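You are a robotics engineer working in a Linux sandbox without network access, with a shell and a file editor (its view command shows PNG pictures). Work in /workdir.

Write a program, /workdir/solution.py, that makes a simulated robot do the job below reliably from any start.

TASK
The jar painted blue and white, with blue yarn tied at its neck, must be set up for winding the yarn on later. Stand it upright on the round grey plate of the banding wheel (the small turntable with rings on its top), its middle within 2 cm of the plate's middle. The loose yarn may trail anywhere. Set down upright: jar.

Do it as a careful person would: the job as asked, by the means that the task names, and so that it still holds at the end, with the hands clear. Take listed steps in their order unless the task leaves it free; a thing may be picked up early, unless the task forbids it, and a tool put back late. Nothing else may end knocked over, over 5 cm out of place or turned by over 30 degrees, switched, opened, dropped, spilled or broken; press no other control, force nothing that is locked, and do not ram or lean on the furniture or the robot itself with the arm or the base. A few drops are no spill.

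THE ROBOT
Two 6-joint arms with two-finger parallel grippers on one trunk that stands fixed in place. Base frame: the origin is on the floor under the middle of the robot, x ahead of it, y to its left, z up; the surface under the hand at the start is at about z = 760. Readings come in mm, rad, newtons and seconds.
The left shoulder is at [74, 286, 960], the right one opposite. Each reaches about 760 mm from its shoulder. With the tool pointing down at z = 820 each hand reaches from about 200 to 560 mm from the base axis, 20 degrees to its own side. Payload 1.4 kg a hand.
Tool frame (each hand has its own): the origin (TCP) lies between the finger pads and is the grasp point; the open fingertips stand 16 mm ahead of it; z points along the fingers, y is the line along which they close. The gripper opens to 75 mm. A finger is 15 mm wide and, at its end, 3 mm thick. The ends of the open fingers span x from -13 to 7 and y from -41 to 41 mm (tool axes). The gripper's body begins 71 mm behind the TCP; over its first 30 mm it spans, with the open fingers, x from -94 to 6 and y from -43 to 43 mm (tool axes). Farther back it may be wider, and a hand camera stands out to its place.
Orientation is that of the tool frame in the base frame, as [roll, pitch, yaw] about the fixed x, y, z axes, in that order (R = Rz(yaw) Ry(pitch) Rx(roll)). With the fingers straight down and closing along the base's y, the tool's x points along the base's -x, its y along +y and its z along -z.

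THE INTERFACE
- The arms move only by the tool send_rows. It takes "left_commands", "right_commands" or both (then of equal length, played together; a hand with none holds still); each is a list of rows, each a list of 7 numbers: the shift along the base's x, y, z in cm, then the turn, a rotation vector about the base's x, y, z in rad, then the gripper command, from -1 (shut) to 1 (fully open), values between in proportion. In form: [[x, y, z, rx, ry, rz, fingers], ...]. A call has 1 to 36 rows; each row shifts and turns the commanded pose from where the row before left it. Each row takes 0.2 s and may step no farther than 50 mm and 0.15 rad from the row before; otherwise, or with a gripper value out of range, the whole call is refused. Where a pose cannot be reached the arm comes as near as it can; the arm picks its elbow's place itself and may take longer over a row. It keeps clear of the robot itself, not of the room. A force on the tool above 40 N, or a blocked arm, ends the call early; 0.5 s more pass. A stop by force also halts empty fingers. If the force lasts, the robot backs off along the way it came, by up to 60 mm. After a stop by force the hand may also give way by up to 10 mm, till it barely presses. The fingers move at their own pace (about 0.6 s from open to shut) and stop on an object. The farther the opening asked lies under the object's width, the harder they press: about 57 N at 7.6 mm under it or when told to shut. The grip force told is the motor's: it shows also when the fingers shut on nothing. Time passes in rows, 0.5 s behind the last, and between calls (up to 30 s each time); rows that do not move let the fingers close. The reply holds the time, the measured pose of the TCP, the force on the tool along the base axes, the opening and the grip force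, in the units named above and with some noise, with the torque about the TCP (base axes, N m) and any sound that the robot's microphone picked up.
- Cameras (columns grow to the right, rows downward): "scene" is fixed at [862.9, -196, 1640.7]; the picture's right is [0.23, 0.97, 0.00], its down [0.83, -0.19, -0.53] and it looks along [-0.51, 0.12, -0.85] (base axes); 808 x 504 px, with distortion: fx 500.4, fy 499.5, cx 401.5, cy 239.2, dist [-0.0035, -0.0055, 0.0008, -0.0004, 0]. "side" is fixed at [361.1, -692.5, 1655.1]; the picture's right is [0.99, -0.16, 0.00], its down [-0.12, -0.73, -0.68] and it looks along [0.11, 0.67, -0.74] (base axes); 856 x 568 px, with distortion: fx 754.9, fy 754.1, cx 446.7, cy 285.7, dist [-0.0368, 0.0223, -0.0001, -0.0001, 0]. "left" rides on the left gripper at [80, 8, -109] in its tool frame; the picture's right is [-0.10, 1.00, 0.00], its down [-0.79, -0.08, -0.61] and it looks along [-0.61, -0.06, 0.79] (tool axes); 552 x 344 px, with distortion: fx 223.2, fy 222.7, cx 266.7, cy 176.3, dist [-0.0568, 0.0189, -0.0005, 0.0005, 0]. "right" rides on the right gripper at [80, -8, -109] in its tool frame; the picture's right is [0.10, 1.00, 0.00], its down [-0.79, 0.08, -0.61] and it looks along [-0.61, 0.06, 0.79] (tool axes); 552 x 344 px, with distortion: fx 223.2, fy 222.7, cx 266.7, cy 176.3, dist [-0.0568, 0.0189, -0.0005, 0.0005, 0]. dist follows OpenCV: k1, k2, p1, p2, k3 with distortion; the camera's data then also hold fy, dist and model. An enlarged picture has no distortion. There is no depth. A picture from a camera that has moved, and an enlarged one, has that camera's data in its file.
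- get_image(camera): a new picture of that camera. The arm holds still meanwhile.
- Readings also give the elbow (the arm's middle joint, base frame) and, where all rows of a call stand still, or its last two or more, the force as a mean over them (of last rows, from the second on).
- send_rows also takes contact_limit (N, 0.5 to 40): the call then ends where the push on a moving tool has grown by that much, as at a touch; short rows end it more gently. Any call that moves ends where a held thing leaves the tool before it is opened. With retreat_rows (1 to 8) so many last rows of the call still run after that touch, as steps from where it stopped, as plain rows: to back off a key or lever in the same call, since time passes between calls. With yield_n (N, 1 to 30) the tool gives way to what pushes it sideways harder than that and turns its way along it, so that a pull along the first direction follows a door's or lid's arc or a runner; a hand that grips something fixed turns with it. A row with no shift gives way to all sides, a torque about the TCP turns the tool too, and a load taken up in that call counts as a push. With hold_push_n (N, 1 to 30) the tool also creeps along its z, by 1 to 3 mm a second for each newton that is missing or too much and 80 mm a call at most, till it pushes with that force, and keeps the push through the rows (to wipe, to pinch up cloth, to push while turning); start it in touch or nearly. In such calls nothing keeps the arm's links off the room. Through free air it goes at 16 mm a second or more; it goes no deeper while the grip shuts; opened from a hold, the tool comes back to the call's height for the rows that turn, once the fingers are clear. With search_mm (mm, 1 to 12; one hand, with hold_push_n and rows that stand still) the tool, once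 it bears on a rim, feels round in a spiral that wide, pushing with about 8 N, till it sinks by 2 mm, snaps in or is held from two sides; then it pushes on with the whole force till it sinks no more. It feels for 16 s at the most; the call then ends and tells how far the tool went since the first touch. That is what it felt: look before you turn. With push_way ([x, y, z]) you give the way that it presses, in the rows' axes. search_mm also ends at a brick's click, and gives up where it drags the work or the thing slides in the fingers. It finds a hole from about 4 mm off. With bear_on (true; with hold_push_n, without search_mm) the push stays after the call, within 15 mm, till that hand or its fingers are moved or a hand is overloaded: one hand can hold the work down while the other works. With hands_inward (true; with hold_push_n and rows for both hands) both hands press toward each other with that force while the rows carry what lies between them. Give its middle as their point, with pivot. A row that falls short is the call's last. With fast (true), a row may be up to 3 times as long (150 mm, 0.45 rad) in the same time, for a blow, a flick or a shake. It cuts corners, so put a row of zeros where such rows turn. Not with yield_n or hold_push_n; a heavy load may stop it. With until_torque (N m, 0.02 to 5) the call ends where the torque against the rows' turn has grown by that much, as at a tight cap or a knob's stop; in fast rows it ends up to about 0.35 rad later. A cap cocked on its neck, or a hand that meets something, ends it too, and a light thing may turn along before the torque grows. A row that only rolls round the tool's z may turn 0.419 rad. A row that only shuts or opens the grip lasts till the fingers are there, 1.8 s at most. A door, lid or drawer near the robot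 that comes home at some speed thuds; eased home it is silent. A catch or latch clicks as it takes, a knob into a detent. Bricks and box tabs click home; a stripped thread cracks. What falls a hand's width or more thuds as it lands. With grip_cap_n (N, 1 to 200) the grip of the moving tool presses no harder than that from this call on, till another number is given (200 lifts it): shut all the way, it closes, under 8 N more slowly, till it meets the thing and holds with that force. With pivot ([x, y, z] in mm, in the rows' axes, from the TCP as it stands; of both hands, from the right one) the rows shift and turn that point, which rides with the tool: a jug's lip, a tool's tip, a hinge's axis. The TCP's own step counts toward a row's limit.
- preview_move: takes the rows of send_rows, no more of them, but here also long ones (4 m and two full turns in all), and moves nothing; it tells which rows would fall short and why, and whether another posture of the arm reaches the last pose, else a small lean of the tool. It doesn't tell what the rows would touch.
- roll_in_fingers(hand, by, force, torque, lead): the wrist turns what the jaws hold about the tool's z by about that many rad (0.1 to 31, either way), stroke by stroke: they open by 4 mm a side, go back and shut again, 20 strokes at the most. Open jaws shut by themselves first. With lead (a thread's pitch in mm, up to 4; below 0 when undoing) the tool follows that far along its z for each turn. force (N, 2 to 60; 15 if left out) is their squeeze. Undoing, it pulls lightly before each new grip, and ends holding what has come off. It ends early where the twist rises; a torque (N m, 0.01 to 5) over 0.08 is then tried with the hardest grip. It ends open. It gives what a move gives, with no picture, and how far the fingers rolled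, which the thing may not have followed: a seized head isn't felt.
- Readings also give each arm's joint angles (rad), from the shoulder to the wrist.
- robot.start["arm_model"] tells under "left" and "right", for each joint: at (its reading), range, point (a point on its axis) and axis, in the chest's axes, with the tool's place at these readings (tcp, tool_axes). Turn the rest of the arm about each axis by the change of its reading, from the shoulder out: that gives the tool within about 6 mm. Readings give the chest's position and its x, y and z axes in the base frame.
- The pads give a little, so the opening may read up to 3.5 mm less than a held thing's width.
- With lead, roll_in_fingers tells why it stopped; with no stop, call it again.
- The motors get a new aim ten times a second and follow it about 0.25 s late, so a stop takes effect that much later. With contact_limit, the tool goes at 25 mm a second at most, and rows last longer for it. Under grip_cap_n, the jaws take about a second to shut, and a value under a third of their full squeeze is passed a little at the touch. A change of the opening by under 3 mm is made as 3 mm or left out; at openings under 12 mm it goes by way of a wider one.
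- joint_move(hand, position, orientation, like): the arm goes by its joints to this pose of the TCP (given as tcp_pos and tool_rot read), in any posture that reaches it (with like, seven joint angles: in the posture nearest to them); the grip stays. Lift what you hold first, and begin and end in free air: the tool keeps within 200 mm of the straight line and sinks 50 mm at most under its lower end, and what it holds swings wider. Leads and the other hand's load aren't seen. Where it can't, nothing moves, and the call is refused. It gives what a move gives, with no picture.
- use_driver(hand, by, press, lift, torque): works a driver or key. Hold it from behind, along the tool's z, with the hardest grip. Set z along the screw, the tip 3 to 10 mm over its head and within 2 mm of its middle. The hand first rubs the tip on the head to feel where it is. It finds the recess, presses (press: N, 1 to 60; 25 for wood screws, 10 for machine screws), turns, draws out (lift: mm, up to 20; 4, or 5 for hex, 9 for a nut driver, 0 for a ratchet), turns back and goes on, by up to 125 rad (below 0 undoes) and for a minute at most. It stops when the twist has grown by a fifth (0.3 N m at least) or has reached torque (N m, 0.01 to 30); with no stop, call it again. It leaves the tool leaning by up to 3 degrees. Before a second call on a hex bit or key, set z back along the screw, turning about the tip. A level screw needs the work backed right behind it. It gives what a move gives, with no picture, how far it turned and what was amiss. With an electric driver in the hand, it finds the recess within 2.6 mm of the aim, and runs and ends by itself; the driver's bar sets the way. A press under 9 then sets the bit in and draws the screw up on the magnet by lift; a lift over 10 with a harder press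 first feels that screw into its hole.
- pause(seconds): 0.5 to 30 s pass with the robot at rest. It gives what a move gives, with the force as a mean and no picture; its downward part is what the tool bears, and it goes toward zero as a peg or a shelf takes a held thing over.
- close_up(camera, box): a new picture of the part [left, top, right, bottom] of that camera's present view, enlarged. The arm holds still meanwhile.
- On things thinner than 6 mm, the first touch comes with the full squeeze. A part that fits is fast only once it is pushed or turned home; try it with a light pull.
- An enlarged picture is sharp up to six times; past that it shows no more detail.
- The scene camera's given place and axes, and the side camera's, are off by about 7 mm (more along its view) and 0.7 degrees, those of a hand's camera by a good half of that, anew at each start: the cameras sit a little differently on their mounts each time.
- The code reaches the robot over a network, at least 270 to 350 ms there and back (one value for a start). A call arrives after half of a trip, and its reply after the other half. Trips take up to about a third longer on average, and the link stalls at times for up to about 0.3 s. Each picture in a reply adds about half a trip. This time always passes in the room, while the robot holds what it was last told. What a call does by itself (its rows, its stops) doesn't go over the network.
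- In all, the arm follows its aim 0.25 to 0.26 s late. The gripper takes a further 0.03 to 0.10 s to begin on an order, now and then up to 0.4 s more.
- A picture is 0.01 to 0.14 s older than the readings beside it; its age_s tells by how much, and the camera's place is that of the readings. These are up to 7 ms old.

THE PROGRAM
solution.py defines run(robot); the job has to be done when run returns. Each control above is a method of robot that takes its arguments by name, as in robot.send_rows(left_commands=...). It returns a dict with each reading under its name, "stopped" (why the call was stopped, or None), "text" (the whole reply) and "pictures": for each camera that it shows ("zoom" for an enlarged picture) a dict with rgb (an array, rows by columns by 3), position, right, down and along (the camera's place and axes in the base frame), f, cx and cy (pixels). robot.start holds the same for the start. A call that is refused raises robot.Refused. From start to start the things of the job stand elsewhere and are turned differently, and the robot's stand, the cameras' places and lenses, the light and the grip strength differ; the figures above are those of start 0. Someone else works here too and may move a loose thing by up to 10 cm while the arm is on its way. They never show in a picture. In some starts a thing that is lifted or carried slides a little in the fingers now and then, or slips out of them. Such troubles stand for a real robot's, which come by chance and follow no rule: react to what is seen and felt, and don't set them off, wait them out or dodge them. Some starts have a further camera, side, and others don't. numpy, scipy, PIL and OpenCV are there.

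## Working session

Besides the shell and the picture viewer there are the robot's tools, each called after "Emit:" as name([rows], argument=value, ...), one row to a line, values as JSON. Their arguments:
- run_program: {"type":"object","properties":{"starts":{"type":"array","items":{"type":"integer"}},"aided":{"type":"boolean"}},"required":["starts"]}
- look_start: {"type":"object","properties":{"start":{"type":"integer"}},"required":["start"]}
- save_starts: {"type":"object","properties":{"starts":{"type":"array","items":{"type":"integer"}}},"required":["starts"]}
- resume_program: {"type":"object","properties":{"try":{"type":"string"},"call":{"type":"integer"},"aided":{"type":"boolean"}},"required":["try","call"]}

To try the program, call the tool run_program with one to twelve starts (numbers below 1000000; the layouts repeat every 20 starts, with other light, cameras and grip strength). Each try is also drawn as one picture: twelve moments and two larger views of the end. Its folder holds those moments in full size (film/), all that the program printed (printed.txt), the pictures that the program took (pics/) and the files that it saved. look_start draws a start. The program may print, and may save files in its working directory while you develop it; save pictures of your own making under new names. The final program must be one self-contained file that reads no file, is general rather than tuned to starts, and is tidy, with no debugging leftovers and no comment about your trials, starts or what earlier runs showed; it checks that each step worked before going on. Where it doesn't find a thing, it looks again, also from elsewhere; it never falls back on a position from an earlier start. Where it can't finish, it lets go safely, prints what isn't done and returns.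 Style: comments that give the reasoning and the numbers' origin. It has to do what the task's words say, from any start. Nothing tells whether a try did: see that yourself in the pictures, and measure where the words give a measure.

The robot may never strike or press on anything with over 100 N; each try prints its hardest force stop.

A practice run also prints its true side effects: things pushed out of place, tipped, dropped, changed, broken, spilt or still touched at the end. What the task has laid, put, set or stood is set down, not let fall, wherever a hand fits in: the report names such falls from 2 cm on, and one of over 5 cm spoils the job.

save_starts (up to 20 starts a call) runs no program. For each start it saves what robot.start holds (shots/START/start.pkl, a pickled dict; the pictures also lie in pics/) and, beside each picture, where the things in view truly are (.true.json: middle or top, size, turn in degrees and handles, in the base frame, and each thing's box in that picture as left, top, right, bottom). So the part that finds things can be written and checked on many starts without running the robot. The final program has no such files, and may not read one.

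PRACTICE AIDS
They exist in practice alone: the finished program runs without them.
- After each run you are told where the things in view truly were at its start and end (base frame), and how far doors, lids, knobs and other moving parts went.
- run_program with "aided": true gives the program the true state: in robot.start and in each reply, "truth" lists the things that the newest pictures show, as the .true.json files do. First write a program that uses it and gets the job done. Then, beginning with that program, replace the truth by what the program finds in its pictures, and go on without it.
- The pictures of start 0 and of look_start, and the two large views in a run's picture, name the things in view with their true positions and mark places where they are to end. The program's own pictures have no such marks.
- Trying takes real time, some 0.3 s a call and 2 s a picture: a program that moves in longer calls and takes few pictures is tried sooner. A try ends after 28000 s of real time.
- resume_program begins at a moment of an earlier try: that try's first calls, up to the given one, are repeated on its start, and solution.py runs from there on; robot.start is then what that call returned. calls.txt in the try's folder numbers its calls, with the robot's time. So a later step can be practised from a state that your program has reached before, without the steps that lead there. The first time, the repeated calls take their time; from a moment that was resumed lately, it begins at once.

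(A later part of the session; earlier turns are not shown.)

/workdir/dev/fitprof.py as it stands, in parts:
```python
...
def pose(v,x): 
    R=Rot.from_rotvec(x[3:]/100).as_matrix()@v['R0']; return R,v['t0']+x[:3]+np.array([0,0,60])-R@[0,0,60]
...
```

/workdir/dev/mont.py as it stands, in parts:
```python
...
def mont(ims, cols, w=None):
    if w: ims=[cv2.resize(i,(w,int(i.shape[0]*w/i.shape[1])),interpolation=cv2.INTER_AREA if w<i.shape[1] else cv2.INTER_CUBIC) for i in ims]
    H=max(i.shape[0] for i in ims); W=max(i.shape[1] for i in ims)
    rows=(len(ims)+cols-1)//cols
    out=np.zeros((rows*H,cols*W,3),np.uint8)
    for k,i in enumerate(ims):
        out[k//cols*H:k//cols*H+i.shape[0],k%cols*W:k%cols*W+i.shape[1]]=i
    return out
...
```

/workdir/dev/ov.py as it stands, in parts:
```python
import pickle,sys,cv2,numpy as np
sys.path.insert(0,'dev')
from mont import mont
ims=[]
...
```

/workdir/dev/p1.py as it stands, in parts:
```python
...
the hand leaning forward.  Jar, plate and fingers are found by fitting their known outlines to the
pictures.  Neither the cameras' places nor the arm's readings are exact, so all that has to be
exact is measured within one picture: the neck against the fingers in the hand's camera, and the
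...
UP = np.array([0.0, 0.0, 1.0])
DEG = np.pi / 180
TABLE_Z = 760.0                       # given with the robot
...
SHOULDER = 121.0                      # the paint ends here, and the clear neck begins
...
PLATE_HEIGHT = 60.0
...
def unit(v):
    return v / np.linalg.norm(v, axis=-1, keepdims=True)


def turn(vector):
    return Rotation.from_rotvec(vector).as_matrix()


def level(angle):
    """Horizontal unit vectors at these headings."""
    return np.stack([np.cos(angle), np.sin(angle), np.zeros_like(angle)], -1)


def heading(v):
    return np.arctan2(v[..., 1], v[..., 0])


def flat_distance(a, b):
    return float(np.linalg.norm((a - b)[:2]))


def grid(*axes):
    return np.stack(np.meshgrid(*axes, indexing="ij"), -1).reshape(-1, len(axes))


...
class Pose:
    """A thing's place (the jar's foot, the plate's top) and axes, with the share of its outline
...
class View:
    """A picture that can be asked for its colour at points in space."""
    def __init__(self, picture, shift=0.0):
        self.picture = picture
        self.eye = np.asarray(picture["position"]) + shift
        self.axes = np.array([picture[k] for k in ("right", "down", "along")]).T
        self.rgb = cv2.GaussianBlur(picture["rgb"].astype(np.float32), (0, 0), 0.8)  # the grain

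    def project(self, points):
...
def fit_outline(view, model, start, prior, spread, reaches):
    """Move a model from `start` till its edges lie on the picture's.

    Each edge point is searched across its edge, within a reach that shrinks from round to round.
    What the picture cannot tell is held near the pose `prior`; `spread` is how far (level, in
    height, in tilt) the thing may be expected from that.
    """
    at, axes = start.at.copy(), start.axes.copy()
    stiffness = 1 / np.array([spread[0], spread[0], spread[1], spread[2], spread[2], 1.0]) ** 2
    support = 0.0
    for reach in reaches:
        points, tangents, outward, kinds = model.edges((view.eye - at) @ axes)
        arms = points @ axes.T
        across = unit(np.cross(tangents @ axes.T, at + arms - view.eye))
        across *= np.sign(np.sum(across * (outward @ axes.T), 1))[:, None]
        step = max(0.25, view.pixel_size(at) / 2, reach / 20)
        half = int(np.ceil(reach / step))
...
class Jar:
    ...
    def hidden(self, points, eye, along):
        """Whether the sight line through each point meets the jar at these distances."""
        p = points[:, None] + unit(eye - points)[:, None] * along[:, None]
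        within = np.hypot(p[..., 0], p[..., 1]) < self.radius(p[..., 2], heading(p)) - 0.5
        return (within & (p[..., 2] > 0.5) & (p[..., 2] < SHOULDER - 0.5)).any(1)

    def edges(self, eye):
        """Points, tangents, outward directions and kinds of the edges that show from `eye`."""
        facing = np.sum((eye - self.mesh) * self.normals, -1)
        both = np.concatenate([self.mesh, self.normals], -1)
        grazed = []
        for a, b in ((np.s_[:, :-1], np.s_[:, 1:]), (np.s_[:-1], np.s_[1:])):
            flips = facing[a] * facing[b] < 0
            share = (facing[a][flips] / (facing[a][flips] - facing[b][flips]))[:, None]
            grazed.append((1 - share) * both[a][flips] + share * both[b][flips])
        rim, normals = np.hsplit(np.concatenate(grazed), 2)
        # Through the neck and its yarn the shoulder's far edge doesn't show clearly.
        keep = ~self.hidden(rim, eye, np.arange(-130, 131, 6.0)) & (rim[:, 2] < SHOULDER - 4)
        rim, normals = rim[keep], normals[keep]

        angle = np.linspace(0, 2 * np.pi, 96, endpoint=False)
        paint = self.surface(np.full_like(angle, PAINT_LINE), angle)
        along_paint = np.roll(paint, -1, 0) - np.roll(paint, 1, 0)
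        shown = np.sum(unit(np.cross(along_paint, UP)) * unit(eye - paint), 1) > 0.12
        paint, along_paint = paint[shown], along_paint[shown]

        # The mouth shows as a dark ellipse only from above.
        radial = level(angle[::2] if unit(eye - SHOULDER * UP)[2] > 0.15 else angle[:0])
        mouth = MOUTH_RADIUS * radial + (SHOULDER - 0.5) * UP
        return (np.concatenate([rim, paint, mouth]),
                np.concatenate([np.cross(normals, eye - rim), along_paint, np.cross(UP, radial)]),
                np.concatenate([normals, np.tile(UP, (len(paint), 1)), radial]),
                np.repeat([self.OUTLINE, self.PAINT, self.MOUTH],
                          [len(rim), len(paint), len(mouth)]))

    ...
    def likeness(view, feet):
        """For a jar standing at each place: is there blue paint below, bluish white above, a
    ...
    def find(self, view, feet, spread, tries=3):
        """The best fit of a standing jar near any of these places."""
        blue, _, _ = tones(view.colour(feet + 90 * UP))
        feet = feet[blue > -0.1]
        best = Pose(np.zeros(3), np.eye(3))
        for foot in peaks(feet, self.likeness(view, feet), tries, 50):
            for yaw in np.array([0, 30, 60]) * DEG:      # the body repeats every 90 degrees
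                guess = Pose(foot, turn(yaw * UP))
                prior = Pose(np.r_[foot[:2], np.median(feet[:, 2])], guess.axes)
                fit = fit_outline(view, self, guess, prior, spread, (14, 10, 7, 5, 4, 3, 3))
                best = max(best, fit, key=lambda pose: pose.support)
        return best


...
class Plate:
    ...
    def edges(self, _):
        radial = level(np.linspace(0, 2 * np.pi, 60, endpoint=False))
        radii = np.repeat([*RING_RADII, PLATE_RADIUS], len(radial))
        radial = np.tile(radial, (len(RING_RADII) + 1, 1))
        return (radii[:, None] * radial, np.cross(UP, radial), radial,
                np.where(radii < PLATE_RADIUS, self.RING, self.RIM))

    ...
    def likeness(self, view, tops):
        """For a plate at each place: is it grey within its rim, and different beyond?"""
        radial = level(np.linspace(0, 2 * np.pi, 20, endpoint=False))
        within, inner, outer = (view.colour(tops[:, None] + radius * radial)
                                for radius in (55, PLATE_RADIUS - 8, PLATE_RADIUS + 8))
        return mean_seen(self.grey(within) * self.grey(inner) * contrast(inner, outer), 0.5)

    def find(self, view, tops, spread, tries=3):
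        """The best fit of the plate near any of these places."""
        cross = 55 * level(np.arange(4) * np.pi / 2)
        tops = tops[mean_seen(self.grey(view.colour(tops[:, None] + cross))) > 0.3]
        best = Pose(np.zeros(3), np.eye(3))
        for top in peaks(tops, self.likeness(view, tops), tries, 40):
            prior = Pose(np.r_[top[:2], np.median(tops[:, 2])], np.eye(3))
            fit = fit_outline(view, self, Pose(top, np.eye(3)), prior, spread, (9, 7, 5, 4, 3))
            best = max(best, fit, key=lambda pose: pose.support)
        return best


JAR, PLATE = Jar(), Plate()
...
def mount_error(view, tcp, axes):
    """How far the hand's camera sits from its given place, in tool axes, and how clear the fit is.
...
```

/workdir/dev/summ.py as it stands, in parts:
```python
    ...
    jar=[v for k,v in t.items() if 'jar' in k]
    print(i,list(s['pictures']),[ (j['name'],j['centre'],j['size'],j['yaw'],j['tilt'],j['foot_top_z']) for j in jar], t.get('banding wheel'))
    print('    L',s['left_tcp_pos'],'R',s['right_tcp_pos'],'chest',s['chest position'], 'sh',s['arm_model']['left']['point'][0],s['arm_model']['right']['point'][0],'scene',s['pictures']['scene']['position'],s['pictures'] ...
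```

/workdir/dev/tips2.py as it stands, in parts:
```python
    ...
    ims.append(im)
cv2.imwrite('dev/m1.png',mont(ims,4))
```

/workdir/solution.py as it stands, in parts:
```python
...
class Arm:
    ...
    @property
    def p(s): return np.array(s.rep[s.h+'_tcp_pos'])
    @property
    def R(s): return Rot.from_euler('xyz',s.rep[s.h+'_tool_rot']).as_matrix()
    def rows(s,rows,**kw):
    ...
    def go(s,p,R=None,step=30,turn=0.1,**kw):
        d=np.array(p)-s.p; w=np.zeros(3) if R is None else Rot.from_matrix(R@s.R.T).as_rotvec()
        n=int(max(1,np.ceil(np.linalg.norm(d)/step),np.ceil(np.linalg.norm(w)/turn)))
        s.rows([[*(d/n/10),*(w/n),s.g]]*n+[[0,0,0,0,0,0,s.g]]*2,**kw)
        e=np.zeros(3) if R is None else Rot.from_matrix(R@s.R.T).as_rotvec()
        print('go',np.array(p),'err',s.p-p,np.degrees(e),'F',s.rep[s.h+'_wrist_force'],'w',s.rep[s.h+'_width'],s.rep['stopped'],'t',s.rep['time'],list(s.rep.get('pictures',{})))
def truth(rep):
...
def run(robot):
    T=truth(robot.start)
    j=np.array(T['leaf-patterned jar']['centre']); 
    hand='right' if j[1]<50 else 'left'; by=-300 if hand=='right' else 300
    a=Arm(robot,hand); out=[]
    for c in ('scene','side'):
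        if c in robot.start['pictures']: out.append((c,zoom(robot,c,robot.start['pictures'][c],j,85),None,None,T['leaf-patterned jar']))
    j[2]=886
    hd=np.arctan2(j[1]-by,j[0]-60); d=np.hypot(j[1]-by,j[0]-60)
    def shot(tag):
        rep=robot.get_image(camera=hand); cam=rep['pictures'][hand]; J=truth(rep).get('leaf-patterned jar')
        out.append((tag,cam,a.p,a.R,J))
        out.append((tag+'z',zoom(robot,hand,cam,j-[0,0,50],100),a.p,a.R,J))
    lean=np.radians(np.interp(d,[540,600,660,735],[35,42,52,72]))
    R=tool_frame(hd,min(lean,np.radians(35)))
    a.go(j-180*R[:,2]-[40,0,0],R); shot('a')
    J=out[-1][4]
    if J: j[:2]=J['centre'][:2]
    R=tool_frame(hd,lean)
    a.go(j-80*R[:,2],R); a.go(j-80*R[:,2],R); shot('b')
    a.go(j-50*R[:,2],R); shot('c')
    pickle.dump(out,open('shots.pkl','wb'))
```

```bash
cd /workdir; cat > dev/p2.py <<'E'


# ---------------------------------------------------------------- the arms

def tool_axes(toward, lean, up=UP):
    """Fingers that point along a heading, `lean` off straight down, and close level."""
    y = unit(np.cross(up, level(toward)))
    z = np.sin(lean) * np.cross(y, up) - np.cos(lean) * up
    return np.column_stack([np.cross(y, z), y, z])


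class Arm:
    def __init__(self, robot, name):
        self.robot, self.name = robot, name
        self.reading = robot.start
        self.grip = 1.0
        self.mount, self.mount_clarity = np.zeros(3), 0.0
        model = robot.start["arm_model"][name]
        chest, origin = np.array(robot.start["chest axes"]), robot.start["chest position"]
        moving = np.diff(model["range"])[:, 0] > 0
        self.rest, self.range = np.array(model["at"])[moving], np.array(model["range"])[moving]
        self.joint_points = np.array(model["point"])[moving] @ chest + origin
        self.joint_axes = unit(np.array(model["axis"])[moving] @ chest)
        self.rest_tcp = model["tcp"] @ chest + origin
        self.rest_axes = (model["tool_axes"] @ chest).T
        self.base = self.joint_points[0]

    @property
    def tcp(self):
        return np.array(self.reading[self.name + "_tcp_pos"])

    @property
    def axes(self):
        return Rotation.from_euler("xyz", self.reading[self.name + "_tool_rot"]).as_matrix()

    @property
    def width(self):
        return self.reading[self.name + "_width"]

    def toward(self, point):
        return heading(point - self.base)

    def reaches(self, tcp, axes, spare=0.0):
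        """Whether the joints can take this pose, even if it lay `spare` farther out."""
        goal = tcp + spare * level(self.toward(tcp))

        def miss(joints):
            at, turned = self.rest_tcp, self.rest_axes
            turns = turn(self.joint_axes * (joints - self.rest)[:, None])
            for point, rotation in zip(self.joint_points[::-1], turns[::-1]):
                at, turned = point + rotation @ (at - point), rotation @ turned
            return np.r_[at - goal, 200 * Rotation.from_matrix(turned @ axes.T).as_rotvec()]

        low, high = self.range[:, 0] + 0.05, self.range[:, 1] - 0.05
        fit = least_squares(miss, np.clip(self.rest, low + 0.1, high - 0.1), bounds=(low, high))
        return np.linalg.norm(fit.fun) < 0.5

    def send(self, rows, **options):
        commands = [[*(np.asarray(row[:3]) / 10), *row[3:], self.grip] for row in rows]
        commands = np.array(commands, float).tolist()
        self.reading = self.robot.send_rows(**{self.name + "_commands": commands}, **options)
        return self.reading["stopped"]

    def move(self, tcp, axes=None, pace=30.0, **options):
        """Go straight toward a pose, easing in and out; `pace` is the longest row."""
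        shift = tcp - self.tcp
        twist = np.zeros(3)
        if axes is not None:
            twist = Rotation.from_matrix(axes @ self.axes.T).as_rotvec()
        need = max(np.linalg.norm(shift) / pace, np.linalg.norm(twist) / (pace / 300))
        count = int(np.clip(np.ceil(need * np.pi / 2), 1, 35))
        shares = -np.diff(np.cos(np.linspace(0, np.pi, count + 1))) / 2
        rows = [*np.outer(shares, np.r_[shift, twist]), np.zeros(6)]
        return self.send(rows, **options)

    def settle(self, tcp, axes, within=1.5, pace=30.0):
        """Friction leaves the soft joints some 5 mm short, so ask again for what is missing."""
        for _ in range(4):
            stopped = self.move(tcp, axes, pace)
            if stopped or np.linalg.norm(tcp - self.tcp) < within:
                break
        return stopped

    def set_grip(self, grip, **options):
        self.grip = grip
        self.send([np.zeros(6)] * 3, **options)
E
cat > dev/p3.py <<'E'


# ---------------------------------------------------------------- the job (first trial)
TABLE = grid(np.arange(200, 1000, 6.0), np.arange(-600, 600, 6.0), [TABLE_Z])
TIP_CORNER = np.array([6.0, 0, 16])
np.set_printoptions(precision=1, suppress=True, linewidth=200)


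def grasp_pose(arm, jar, lean):
    up = jar.axes[:, 2]
    axes = tool_axes(arm.toward(jar.at), lean, up)
    past = np.interp(lean / DEG, [55, 85], [5, 14])
    return jar.point(SHOULDER + 2.5) + past * np.cross(axes[:, 1], up) - axes @ TIP_CORNER, axes


def zoom(robot, name, view, points, shift=0.0):
    uv = view.project(points)
    size = view.rgb.shape[1::-1]
    low, high = np.clip(uv.min(0), 0, size), np.clip(uv.max(0), 0, size)
    rep = robot.close_up(camera=name, box=[int(v) for v in (*low, *high)])
    tr(rep)
    return View(rep["pictures"]["zoom"], shift)


def tr(rep):
    for t in rep.get('truth', []):
        if t['name'] == 'leaf-patterned jar':
            print('      truth', t['centre'], t['tilt'], t['foot_top_z'], t['yaw'], [x['top'] for x in rep['truth'] if 'top' in x], [x['now'] for x in rep['truth'] if x['name']=='banding wheel head'])


def box(jar):
    return jar.at + grid([-60, 60], [-60, 60], [-10, 145])


def hand_look(arm, jar):
    pic = dict(arm.robot.start['pictures'][arm.name])
    A0 = Rotation.from_euler('xyz', arm.robot.start[arm.name + '_tool_rot']).as_matrix()
    pic['position'] = arm.tcp + arm.axes @ A0.T @ (pic['position'] - arm.robot.start[arm.name + '_tcp_pos'])
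    for k in ('right', 'down', 'along'): pic[k] = arm.axes @ A0.T @ pic[k]
    v = zoom(arm.robot, arm.name, View(pic), jar.at + grid([-10, 10], [-65, 65], [-10, 150]), arm.axes @ arm.mount)
    r = np.arange(-25, 26, 5.0)
    fit = JAR.find(v, jar.at + grid(r, r, r), (30, 20, 4 * DEG), 1)
    print('   hand look', fit.at, 'neck', fit.point(128), 'axis', fit.axes[:2, 2] / DEG, 'sup %.2f' % fit.support, 'in tool', (fit.point(128) - arm.tcp) @ arm.axes, 'w', arm.width, 't', arm.reading['time'])
    return fit


def run(robot):
    scene = View(robot.start["pictures"]["scene"])
    jar = JAR.find(scene, TABLE, (50, 7, DEG))
    plate = PLATE.find(scene, TABLE + PLATE_HEIGHT * UP, (50, 7, DEG))
    print(jar.at, jar.support, plate.at, plate.support)
    jar.at[2] = TABLE_Z; jar.axes = np.eye(3)
    arms = [Arm(robot, n) for n in ("left", "right")]
    plans = []
    for arm in arms:
        for lean in np.arange(55, 91, 2.5) * DEG:
            if arm.reaches(*grasp_pose(arm, jar, lean), 12) and arm.reaches(*grasp_pose(arm, Pose(plate.at + 25 * UP, np.eye(3)), lean), 12):
                plans.append((lean, flat_distance(arm.base, jar.at), arm)); break
    lean, _, arm = min(plans, key=lambda p: p[:2])
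    other = arms[arm is arms[0]]
    print(arm.name, lean / DEG)
    if abs(other.tcp[1]) < 400:
        other.move(np.array([250, np.sign(other.base[1]) * 470, 1020]))
    arm.mount, c = mount_error(View(robot.start['pictures'][arm.name]), arm.tcp, arm.axes); print('mount', arm.mount, c)
    A = tool_axes(arm.toward(jar.at), 35 * DEG)
    for back in range(150, 400, 20):
        p = jar.at + 240 * UP - back * level(arm.toward(jar.at))
        if arm.reaches(p, A, 15): break
    print(arm.move(p, A), arm.tcp - p)
    rep = robot.get_image(camera=arm.name); tr(rep)
    print('mount', mount_error(View(rep['pictures'][arm.name]), arm.tcp, arm.axes))
    v = View(rep['pictures'][arm.name], arm.axes @ arm.mount)
    jar = JAR.find(v, np.concatenate([TABLE + dz * UP for dz in (-30, -15, 0, 15, 30)]), (50, 20, 4 * DEG)); print('full', jar.at, jar.support)
    jar = hand_look(arm, jar)
    for back, rise in ((60, 15), (28, 2), (0, 0), (0, 0)):
        p, A = grasp_pose(arm, jar, lean)
        p = p - back * A[:, 2] + rise * UP
        print('to', back, arm.settle(p, A, 1.0 if back < 50 else 4, 30 if back > 50 else 10), arm.tcp - p)
        jar = hand_look(arm, jar)
        if jar.support < 0.3: return
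    arm.set_grip(-1); print('closed', arm.width, arm.reading[arm.name + '_gripper_force'])
    jar = hand_look(arm, jar)
    zoom(robot, 'scene', scene, box(jar))
    z0, A = arm.tcp[2], arm.axes
    held = Pose((jar.at - arm.tcp) @ A, A.T @ jar.axes)
    now = lambda: Pose(arm.tcp + arm.axes @ held.at, arm.axes @ held.axes)
    away = unit((jar.at - plate.at) * [1, 1, 0])
    for dz in (25, 85):
        print('lift', arm.move(np.r_[arm.tcp[:2] + 4 * away[:2], z0 + dz], A, 15), arm.tcp, arm.reading[arm.name + '_wrist_force'])
        hand_look(arm, now())
    A = turn((arm.toward(plate.at) - arm.toward(jar.at)) * UP) @ A
    p = np.r_[plate.at[:2], z0 + 85]
    print('carry', arm.move(p, A, 25), arm.tcp - p)
    hand_look(arm, now())
    for dz in (85, 72, 68):
        p[2] = z0 + dz
        arm.settle(p, A, 2, 10)
        v = zoom(robot, 'scene', scene, plate.at + grid([-90, 90], [-90, 90], [0, 160]))
        r = np.arange(-30, 31, 5.0)
        pl = PLATE.find(v, plate.at + grid(r, r, [0]), (30, 5, .7 * DEG), 1)
        j = JAR.find(v, pl.at + grid(r, r, [arm.tcp[2] - z0 - 60]), (30, 4, 4 * DEG), 1)
        print('  scene: plate', pl.at, '%.2f' % pl.support, 'jar', j.at - pl.at, '%.2f' % j.support, 'axis', j.axes[:2, 2] / DEG, 'dz', arm.tcp[2] - z0 - 60)
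        if j.support > 0.3: p[:2] = arm.tcp[:2] - (j.at - pl.at)[:2]
    for k in range(9):
        arm.send([[0, 0, -2.5, 0, 0, 0], np.zeros(6), np.zeros(6)])
        print('down', arm.tcp - [*p[:2], z0 + 60], arm.reading[arm.name + '_mean force'], arm.width)
    hand_look(arm, now())
    arm.set_grip(1); print('open', arm.tcp - [*p[:2], z0 + 60])
    j = now()
    arm.move(arm.tcp - 60 * arm.axes[:, 2] + 10 * UP, None, 15)
    hand_look(arm, j)
    zoom(robot, 'scene', scene, plate.at + grid([-90, 90], [-90, 90], [0, 160]))
E
cat dev/p1.py dev/p2.py dev/p3.py > solution.py
```

```text
(no output)
```

Emit:
run_program(starts=[0], aided=true)

```text
start 0: the program ran to its end; ended at 18 s after 7 calls; force stops 0; side effects: none; picture: runs/006_start0/film.png
truly, at the start (base frame, mm): leaf-patterned jar middle [714.0, -220.0, 827.0], turned -69.0 degrees; banding wheel top [410.0, 14.0, 820.0], turned -135.0 degrees; glue gun switch middle [220.0, -685.0, 854.0], slid to 0.0 (shut 0.0, open 13.0); pearl flower middle [230.0, -484.0, 762.0], turned -101.0 degrees; pearl flower middle [217.0, -497.0, 762.0], turned -84.0 degrees; pearl flower middle [244.0, -498.0, 762.0], turned -16.0 degrees; pearl flower middle [231.0, -511.0, 762.0], turned 1.0 degrees; pearl flower middle [243.0, -472.0, 762.0], turned -118.0 degrees; pearl flower middle [204.0, -510.0, 762.0], turned -67.0 degrees; pearl flower middle [257.0, -486.0, 762.0], turned -33.0 degrees; pearl flower middle [219.0, -524.0, 762.0], turned 18.0 degrees; pearl flower middle [245.0, -525.0, 762.0], turned 86.0 degrees; backing card middle [244.0, -498.0, 760.0], turned -135.0 degrees; pearl flower middle [233.0, -538.0, 762.0], turned 103.0 degrees; banding wheel head middle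 [410.0, 14.0, 814.0], turned to -0.0 degrees (shut 0.0, open 360.0); pearl flower middle [255.0, -459.0, 762.0], turned -135.0 degrees
truly, at the end (base frame, mm): leaf-patterned jar middle [714.0, -220.0, 827.0], turned -69.0 degrees; banding wheel top [410.0, 14.0, 820.0], turned -135.0 degrees; length of yarn middle [568.0, -150.0, 767.0]; white tea light button middle [824.0, -447.0, 779.0], slid to -0.0 (shut 0.0, open 2.0); cloth daisy middle [935.0, -345.0, 781.0], turned -137.0 degrees; electric tea light middle [831.0, -456.0, 778.0], turned -143.0 degrees; electric tea light middle [764.0, -522.0, 778.0], turned -119.0 degrees; electric tea light middle [819.0, -510.0, 778.0], turned -131.0 degrees; cloth daisy middle [978.0, -373.0, 781.0], turned -133.0 degrees; banding wheel head middle [410.0, 14.0, 814.0], turned to -0.0 degrees (shut 0.0, open 360.0); wooden bead middle [740.0, -596.0, 922.0], turned -135.0 degrees; blue paint pot lid middle [990.0, -78.0, 818.0], turned -125.0 degrees; wooden bead middle [723.0, -613.0, 922.0], turned -135.0 degrees; banding wheel middle [410.0, 14.0, 781.0], turned -135.0 degrees; blue paint pot middle [990.0, -78.0, 790.0], turned -125.0 degrees; lid middle [902.0, -534.0, 849.0], turned -135.0 degrees
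truly, parts that move: glue gun switch slides from 0 (shut) to 13 (open) mm: 0 at the start, 0 to 0 on the way, 0 at the end; banding wheel head turns from 0 (shut) to 360 (open) degrees: -0 at the start, -0 to -0 on the way, -0 at the end; yellow tea light button slides from 0 (shut) to 2 (open) mm: -0 at the start, -0 to -0 on the way, -0 at the end; pink tea light button slides from 0 (shut) to 2 (open) mm: -0 at the start, -0 to -0 on the way, -0 at the end; white tea light button slides from 0 (shut) to 2 (open) mm: -0 at the start, -0 to -0 on the way, -0 at the end
[ 719.5 -225.   766.8] 0.9908675799086758 [418.5  14.9 829.8] 0.5208333333333334
right 55.0
mount [-1.1 -0.6  2.4] 0.7838204906832787
None [-1.4 -1.5  3.2]
      truth [714.0, -220.0, 827.0] 0 [760.0, 895.0] -69.0 [[410.0, 14.0, 820.0]] [-0.0]
mount (array([-0.9, -0.4,  1.8]), 0.8743774660172001)
full [ 718.2 -215.6  756.1] 0.8278688524590164
      truth [714.0, -220.0, 827.0] 0 [760.0, 895.0] -69.0 [[410.0, 14.0, 820.0]] [-0.0]
   hand look [ 714.5 -215.7  758.2] neck [ 716.9 -219.9  886.1] axis [ 1.1 -1.9] sup 0.79 in tool [-55.1   6.5 181.7] w 75.0 t 11.9
to 60 None [-0.   0.5 -1.5]
      truth [714.0, -220.0, 827.0] 0 [760.0, 895.0] -69.0 [[410.0, 14.0, 820.0]] [-0.0]
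   hand look [ 730.7 -211.7  771.2] neck [ 737.6 -208.4  899. ] axis [3.1 1.5] sup 0.28 in tool [-6.6  8.4 87.7] w 75.0 t 17.1
```

```bash
cd /workdir; cat > dev/util.py <<'E'
import sys,json,glob,cv2,numpy as np
sys.path.insert(0,'dev'); from mont import mont
np.set_printoptions(precision=1,suppress=True,linewidth=200)
def load(f):
    p=json.load(open(f[:-4]+'.json')); p={k:(np.array(v) if isinstance(v,list) else v) for k,v in p.items()}
    p['rgb']=cv2.imread(f)[:,:,::-1].copy(); return p
def draw(view,model,pose,im=None,col=(0,0,255)):
    if im is None: im=view.picture['rgb'][:,:,::-1].copy()
    P=model.edges((view.eye-pose.at)@pose.axes)[0]
    for u in view.project(P@pose.axes.T+pose.at):
        if np.isfinite(u).all() and abs(u).max()<1e4: cv2.circle(im,tuple(np.round(u).astype(int)),1,col,-1)
    return im
E
cat > dev/t2.py <<'E'
from util import *; from p1 import *
fs=sorted(glob.glob('runs/006_start0/pics/*zoom.png')); ims=[]
for f in fs:
    v=View(load(f)); r=np.arange(-25,26,5.); feet=np.array([714.5,-215.7,758.2])+grid(r,r,r)
    s=JAR.likeness(v,feet); print(feet[s.argmax()],s.max())
    j=JAR.find(v,feet,(30,20,4*DEG),1); print(j.at,j.support); im=draw(v,JAR,j); im=draw(v,JAR,Pose(feet[s.argmax()],j.axes),im,(0,255,255)); ims.append(im[::-1,::-1])
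cv2.imwrite('dev/m1.png',mont(ims,2,900))
E
python3 dev/t2.py
```

```text
[ 714.5 -220.7  763.2] 1.4680988847990084
[ 712.1 -215.4  759.5] 0.8073394495412844
[ 739.5 -205.7  768.2] 0.38717790631364973
[ 733.1 -213.4  771.1] 0.2849162011173184
```

View /workdir/dev/m1.png

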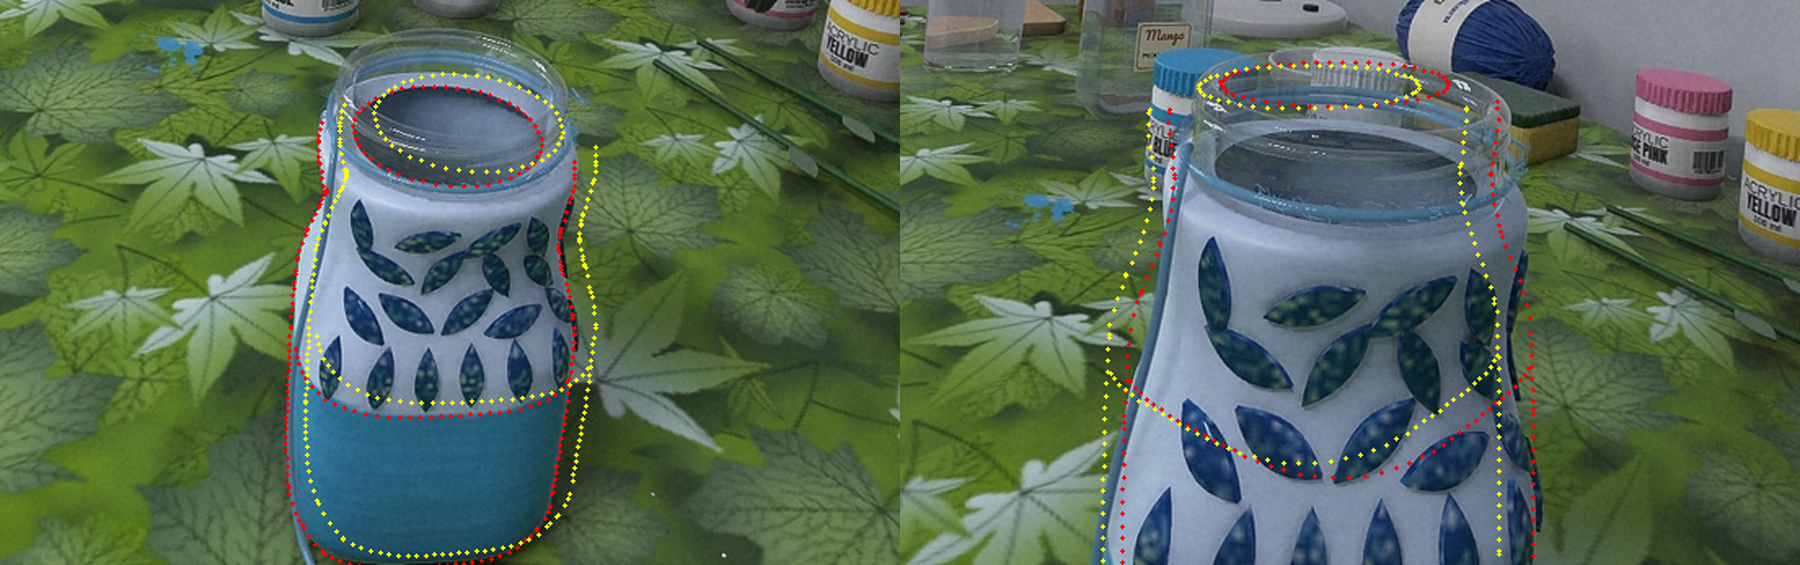

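```bash
cd /workdir; python3 - <<'E'
s=open('dev/p1.py').read()
s=s.replace("""(level, in
    height, in tilt) the thing""","""(level, in
    height, in tilt, in turn) the thing""").replace("1 / np.array([spread[0], spread[0], spread[1], spread[2], spread[2], 1.0]) ** 2","1 / np.repeat(spread, [2, 1, 2, 1]) ** 2")
s=s.replace("fit_outline(view, self, guess, prior, spread, (14","fit_outline(view, self, guess, prior, (*spread, 1.0), (14").replace("prior, spread, (9, 7","prior, (*spread, 1.0), (9, 7")
s=s.replace("""        keep = ~self.hidden(rim, eye, np.arange(-130, 131, 6.0)) & (rim[:, 2] < SHOULDER - 4)
""","""        keep = ~self.hidden(rim, eye, np.arange(-130, 131, 6.0))
        keep &= (rim[:, 2] < SHOULDER - 4) | (eye[2] < SHOULDER)
""")
open('dev/p1.py','w').write(s)
s=open('dev/p3.py').read()
s=s.replace("""    fit = JAR.find(v, jar.at + grid(r, r, r), (30, 20, 4 * DEG), 1)
""","""    fit = fit_outline(v, JAR, jar, jar, (15, 15, 3 * DEG, 5 * DEG), (12, 9, 6, 4, 3, 2))
    if fit.support < 0.5:
        print('   weak', fit.support, fit.at)
        fit = max(fit, JAR.find(v, jar.at + grid(r, r, r), (30, 20, 4 * DEG), 1), key=lambda p: p.support)
    LOG.append((v.picture, v.eye, jar.at, jar.axes, fit.at, fit.axes, fit.support, arm.tcp, arm.axes)); pickle.dump(LOG, open('log.pkl', 'wb'))
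""").replace("TIP_CORNER =","import pickle\nLOG = []\nTIP_CORNER =")
s=s.replace("((60, 15), (28, 2), (0, 0), (0, 0))","((90, 22), (45, 5), (0, 0), (0, 0))").replace("p - back * A[:, 2] + rise * UP","p - back * np.cross(A[:, 1], UP) + rise * UP")
open('dev/p3.py','w').write(s)
E
cat dev/p1.py dev/p2.py dev/p3.py > solution.py
cat > dev/showlog.py <<'E'
from util import *; from p1 import *; import pickle
ims=[]
sel=[int(x) for x in sys.argv[1].split(',')]
for r in sys.argv[2:]:
    L=pickle.load(open(f'runs/{r}/log.pkl','rb'))
    for k in sel:
        if k>=len(L): ims.append(np.zeros((344,552,3),np.uint8)); continue
        pic,eye,a0,A0,a,A,sup,tcp,TA=L[k]; v=View(pic,eye-pic['position'])
        im=draw(v,JAR,Pose(a,A))[::-1,::-1].copy(); cv2.putText(im,f'{r} {k} {sup:.2f}',(5,18),0,0.6,(0,255,255),2); ims.append(im)
cv2.imwrite('dev/m1.png',mont(ims,len(sel),min(552,1950//len(sel))))
E
```

```text
(no output)
```

Emit:
run_program(starts=[0], aided=true)

```text
start 0: the program ran to its end; ended at 73 s after 50 calls; force stops 0; side effects: none; picture: runs/007_start0/film.png
truly, at the start (base frame, mm): leaf-patterned jar middle [714.0, -220.0, 827.0], turned -69.0 degrees; banding wheel top [410.0, 14.0, 820.0], turned -135.0 degrees; glue gun switch middle [220.0, -685.0, 854.0], slid to 0.0 (shut 0.0, open 13.0); pearl flower middle [230.0, -484.0, 762.0], turned -101.0 degrees; pearl flower middle [217.0, -497.0, 762.0], turned -84.0 degrees; pearl flower middle [244.0, -498.0, 762.0], turned -16.0 degrees; pearl flower middle [231.0, -511.0, 762.0], turned 1.0 degrees; pearl flower middle [243.0, -472.0, 762.0], turned -118.0 degrees; pearl flower middle [204.0, -510.0, 762.0], turned -67.0 degrees; pearl flower middle [257.0, -486.0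, 762.0], turned -33.0 degrees; pearl flower middle [219.0, -524.0, 762.0], turned 18.0 degrees; pearl flower middle [245.0, -525.0, 762.0], turned 86.0 degrees; backing card middle [244.0, -498.0, 760.0], turned -135.0 degrees; pearl flower middle [233.0, -538.0, 762.0], turned 103.0 degrees; banding wheel head middle [410.0, 14.0, 814.0], turned to -0.0 degrees (shut 0.0, open 360.0); pearl flower middle [255.0, -459.0, 762.0], turned -135.0 degrees
truly, at the end (base frame, mm): leaf-patterned jar middle [708.0, -228.0, 827.0], turned -81.0 degrees; banding wheel top [410.0, 14.0, 820.0], turned -135.0 degrees; banding wheel head middle [410.0, 14.0, 814.0], turned to -0.0 degrees (shut 0.0, open 360.0); banding wheel middle [410.0, 14.0, 781.0], turned -135.0 degrees; length of yarn middle [568.0, -150.0, 767.0]
truly, parts that move: glue gun switch slides from 0 (shut) to 13 (open) mm: 0 at the start, 0 to 0 on the way, 0 at the end; banding wheel head turns from 0 (shut) to 360 (open) degrees: -0 at the start, -0 to -0 on the way, -0 at the end; yellow tea light button slides from 0 (shut) to 2 (open) mm: -0 at the start, -0 to -0 on the way, -0 at the end; pink tea light button slides from 0 (shut) to 2 (open) mm: -0 at the start, -0 to -0 on the way, -0 at the end
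4.0, 820.0]] []
   weak 0.4573643410852713 [ 701.2 -215.5  772.7]
   hand look [ 701.2 -215.5  772.7] neck [ 711.6 -226.8  899.7] axis [ 4.7 -5.1] sup 0.46 in tool [ 7.6 -8.3 14.9] w 70.5 t 34.7
lift stopped in row 1 (right hand): the held thing left the tool; the commanded pose is now the measured one [ 707.4 -219.9  923.3] [-0.8, -0.1, 0.0]
      truth [708.0, -228.0, 827.0] 0 [760.0, 895.0] -81.0 [[410.0, 14.0, 820.0]] []
   weak 0.3389830508474576 [ 716.6 -215.6  788.1]
   hand look [ 716.6 -215.6  788.1] neck [ 726.  -215.9  915.7] axis [ 4.2 -0.1] sup 0.34 in tool [-5.7  0.7 19.6] w 0.0 t 36.5
carry None [ 4.  -0.4 -1.9]
      truth [708.0, -228.0, 827.0] 0 [760.0, 895.0] -81.0 [[410.0, 14.0, 820.0]] [-0.0]
   weak 0.02247191011235955 [413.4  19.6 845.8]
   hand look [381.3  31.2 867. ] neck [377.5  33.3 994.9] axis [-1.7  1. ] sup 0.23 in tool [  3.   45.1 -24.7] w 0.0 t 42.8
      truth [708.0, -228.0, 827.0] 0 [760.0, 895.0] -81.0 [[410.0, 14.0, 820.0]] [-0.0]
  scene: plate [421.   14.5 832.8] 0.97 jar [-33.7  22.5  24.7] 0.05 axis [ 0.  -0.4] dz 24.5
      truth [708.0, -228.0, 827.0] 0 [760.0, 895.0] -81.0 [[410.0, 14.0, 820.0]] [-0.0]
  scene: plate [421.   14.5 832.9] 0.95 jar [-28.8  24.5  10.2] 0.04 axis [-0.6 -0.7] dz 10.300000000000068
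      truth [708.0, -228.0, 827.0] 0 [760.0, 895.0] -81.0 [[410.0, 14.0, 820.0]] [-0.0]
  scene: plate [421.   14.5 832.8] 0.96 jar [-28.7  25.1   8.2] 0.05 axis [-1.3 -0.9] dz 8.399999999999977
down [0.4 0.5 8.9] [-0.08, 0.09, 2.71] 0.0
down [0.1 0.5 7.2] [0.13, -0.11, 2.39] 0.0
down [0.2 0.3 3.9] [-0.26, 0.35, 2.12] 0.0
down [0.8 0.6 1.2] [0.38, 0.7, 2.43] 0.0
down [ 1.   0.7 -0.8] [-0.19, 0.28, 2.44] 0.0
down [ 1.1  0.6 -4.1] [0.74, 1.21, 2.39] 0.0
down [ 1.   0.4 -6.6] [0.7, 1.2, 2.36] 0.0
down [ 0.8  0.2 -9.3] [0.82, 1.06, 2.67] 0.0
down [  1.1   0.6 -10.2] [-0.45, 0.33, 2.08] 0.0
      truth [708.0, -228.0, 827.0] 0 [760.0, 895.0] -81.0 [[410.0, 14.0, 820.0]] [-0.0]
   weak 0.02702702702702703 [416.2  22.2 808.9]
   hand look [379.9  24.5 835.2] neck [376.   25.5 963.1] axis [-1.7  0.5] sup 0.15 in tool [  4.5  37.6 -29.7] w 0.0 t 66.4
open [  1.2   0.4 -12.4]
      truth [708.0, -228.0, 827.0] 0 [760.0, 895.0] -81.0 [[410.0, 14.0, 820.0]] [-0.0]
   weak 0.03875968992248062 [413.7  16.9 805.9]
   hand look [377.7  46.4 805.6] neck [376.4  47.5 933.5] axis [-0.6  0.5] sup 0.08 in tool [22.8 50.6 59.9] w 74.9 t 71.3
      truth [708.0, -228.0, 827.0] 0 [760.0, 895.0] -81.0 [[410.0, 14.0, 820.0]] [-0.0]
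```

```bash
cd /workdir; head -34 runs/007_start0/printed.txt | cut -c1-200; python3 dev/showlog.py 1,2,3,5 007_start0; cp dev/m1.png dev/m2.png; python3 - <<'E'
import cv2,glob,numpy as np
a=cv2.imread('/workdir/dev/m2.png'); fs=sorted(glob.glob('/workdir/runs/007_start0/pics/*zoom.png')); b=cv2.imread(fs[6]); c=cv2.imread(fs[5])[::-1,::-1]
o=np.zeros((a.shape[0]+507,a.shape[1],3),np.uint8); o[:a.shape[0]]=a; o[a.shape[0]:a.shape[0]+b.shape[0],:b.shape[1]]=b; c=cv2.resize(c,(812,506)); o[a.shape[0]:a.shape[0]+506,820:820+812]=c; cv2.imwrite('/workdir/dev/m1.png',o)
E
```

```text
[ 719.5 -225.   766.8] 0.9908675799086758 [418.5  14.9 829.8] 0.5208333333333334
right 55.0
mount [-1.1 -0.6  2.4] 0.7838204906832787
None [-1.9 -1.3  2.9]
      truth [714.0, -220.0, 827.0] 0 [760.0, 895.0] -69.0 [[410.0, 14.0, 820.0]] [-0.0]
mount (array([-1.1, -0.4,  2.2]), 0.8732603749921245)
full [ 717.6 -215.9  756.7] 0.8353909465020576
      truth [714.0, -220.0, 827.0] 0 [760.0, 895.0] -69.0 [[410.0, 14.0, 820.0]] [-0.0]
   hand look [ 714.4 -216.   758.3] neck [ 716.6 -220.1  886.2] axis [ 1.  -1.8] sup 0.81 in tool [-56.    6.  181.3] w 75.0 t 11.9
to 90 None [ 0.5  0.5 -2.1]
      truth [714.0, -220.0, 827.0] 0 [760.0, 895.0] -69.0 [[410.0, 14.0, 820.0]] [-0.0]
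   hand look [ 714.3 -213.6  757.5] neck [ 718.9 -219.7  885.3] axis [ 2.1 -2.7] sup 0.68 in tool [-31.7  -0.8  95.9] w 75.0 t 17.0
to 45 None [ 0.3 -0.3  0.3]
      truth [714.0, -220.0, 827.0] 0 [760.0, 895.0] -69.0 [[410.0, 14.0, 820.0]] [-0.0]
   hand look [ 711.3 -213.1  758.6] neck [ 717.5 -219.4  886.3] axis [ 2.8 -2.8] sup 0.69 in tool [-17.3   0.5  46.6] w 75.0 t 21.3
to 0 None [0.3 0.1 0.7]
      truth [714.0, -220.0, 827.0] 0 [760.0, 895.0] -69.0 [[410.0, 14.0, 820.0]] []
   hand look [ 706.1 -208.6  760.2] neck [ 713.  -218.2  887.7] axis [ 3.1 -4.3] sup 0.60 in tool [7.6 1.7 5.3] w 75.0 t 24.2
to 0 None [-1.8  0.4 -2.1]
      truth [713.0, -220.0, 827.0] 0 [760.0, 895.0] -70.0 [[410.0, 14.0, 820.0]] []
   hand look [ 706.2 -210.   762.7] neck [ 714.4 -219.4  890. ] axis [ 3.7 -4.2] sup 0.58 in tool [-0.4 -1.7  8.9] w 75.0 t 30.1
closed 70.1 57.1
      truth [712.0, -219.0, 828.0] 1 [760.0, 896.0] -70.0 [[410.0, 14.0, 820.0]] []
   hand look [ 704.9 -208.4  762.6] neck [ 712.6 -217.2  890.1] axis [ 3.5 -3.9] sup 0.60 in tool [0.4 0.5 8.2] w 70.1 t 32.1
      truth [712.0, -219.0, 828.0] 1 [760.0, 896.0] -70.0 [[410.0, 14.0, 820.0]] []
lift None [ 704.  -220.8  915.7] [-6.6, -0.8, -2.2]
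      truth [708.0, -228.0, 827.0] 0 [760.0, 895.0] -81.0 [[410.0, 14.0, 820.0]] []
   weak 0.4573643410852713 [ 701.2 -215.5  772.7]
   hand look [ 701.2 -215.5  772.7] neck [ 711.6 -226.8  899.7] axis [ 4.7 -5.1] sup 0.46 in tool [ 7.6 -8.3 14.9] w 70.5 t 34.7
lift stopped in row 1 (right hand): the held thing left the tool; the commanded pose is now the measured one [ 707.4 -219.9  923.3] [-0.8, -0.1, 0.0]
      truth [708.0, -228.0, 827.0] 0 [760.0, 895.0] -81.0 [[410.0, 14.0, 820.0]] []
   weak 0.3389830508474576 [ 716.6 -215.6  788.1]
   hand look [ 716.6 -215.6  788.1] neck [ 726.  -215.9  915.7] axis [ 4.2 -0.1] sup 0.34 in tool [-5.7  0.7 19.6] w 0.0 t 36.5
carry None [ 4.  -0.4 -1.9]
```

View /workdir/dev/m1.png

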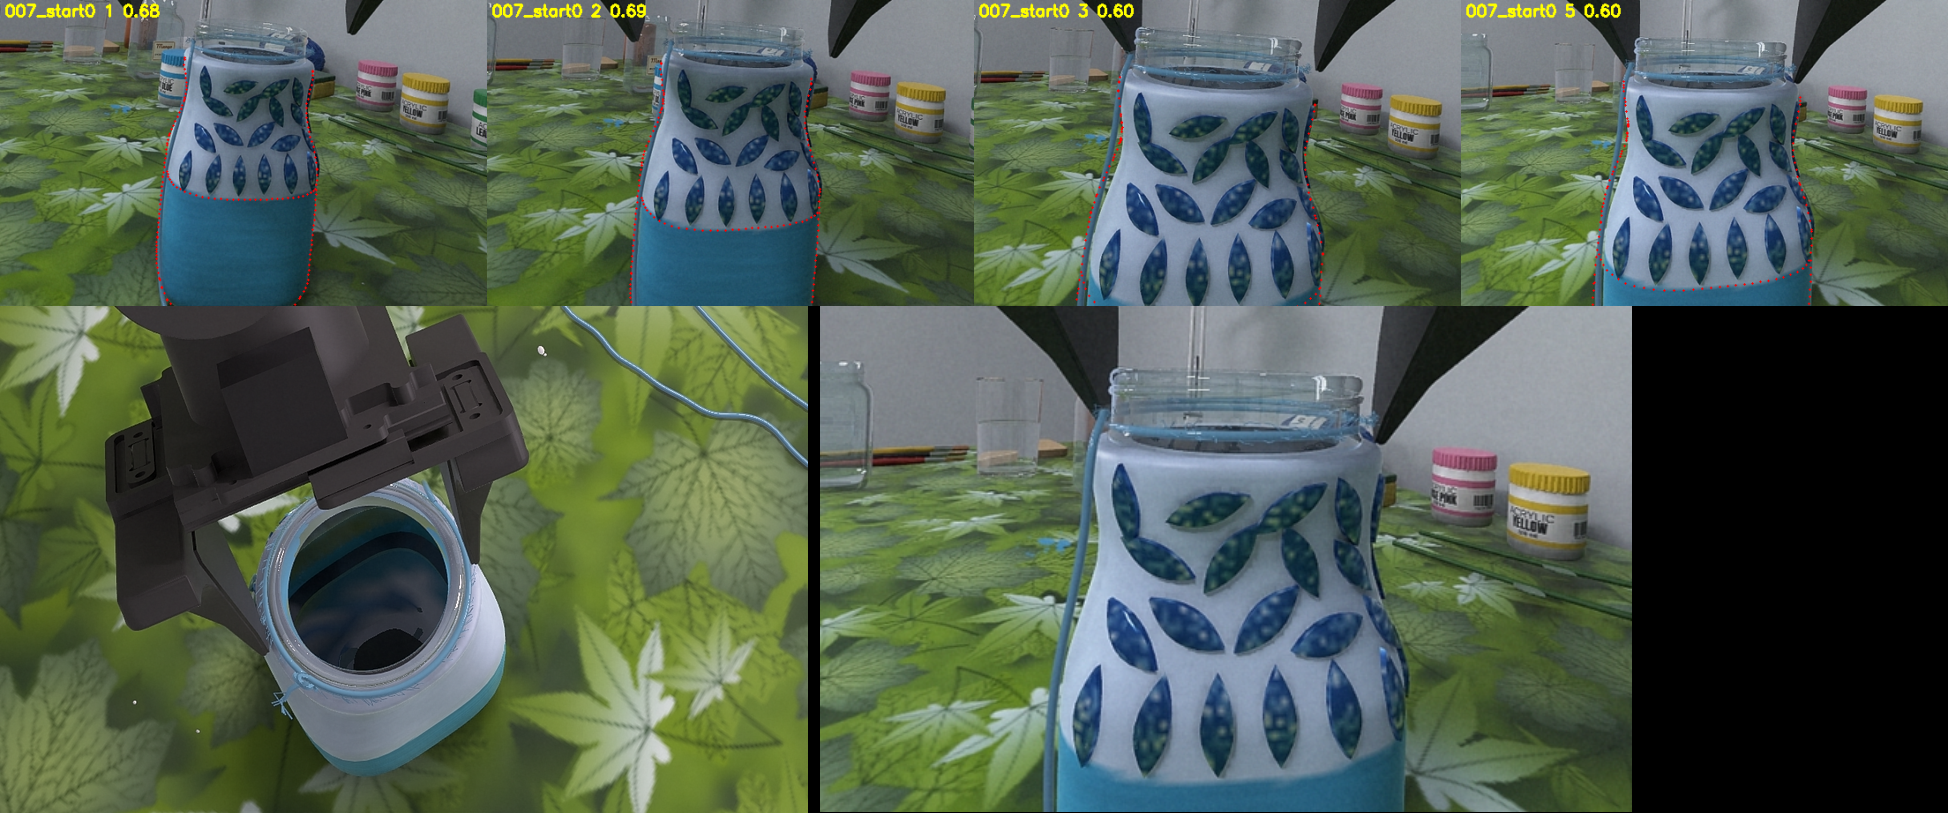

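```bash
cd /workdir; python3 - <<'E'
s=open('dev/p3.py').read()
a=s.index("    for back, rise in ((90, 22)")
s=s[:a]+'''    jar.axes = turn(heading(jar.axes[:, 0]) * UP)
    for back, rise in ((90, 22), (45, 14), (0, 14)):
        p, A = grasp_pose(arm, Pose(jar.point(128) - 128 * UP, np.eye(3)), lean)
        p = p - back * np.cross(A[:, 1], UP) + rise * UP
        print('to', back, arm.settle(p, A, 1.0 if back < 50 else 4, 30 if back > 50 else 10), arm.tcp - p)
        j = hand_look(arm, jar)
        if back: jar = j
    for rise in (12, 10, 8, 6, 4, 2, 0, -2):
        p, A = grasp_pose(arm, Pose(jar.point(128) - 128 * UP, np.eye(3)), lean)
        arm.settle(p + rise * UP, A, 1.0, 10)
        arm.set_grip(-1); print('closed', rise, arm.tcp - p, 'corner z', (arm.tcp + arm.axes @ TIP_CORNER)[2], arm.width, arm.reading[arm.name + '_gripper_force'])
        hand_look(arm, jar)
        arm.set_grip(1)
'''
open('dev/p3x.py','w').write(s)
E
cat dev/p1.py dev/p2.py dev/p3x.py > solution.py
```

```text
(no output)
```

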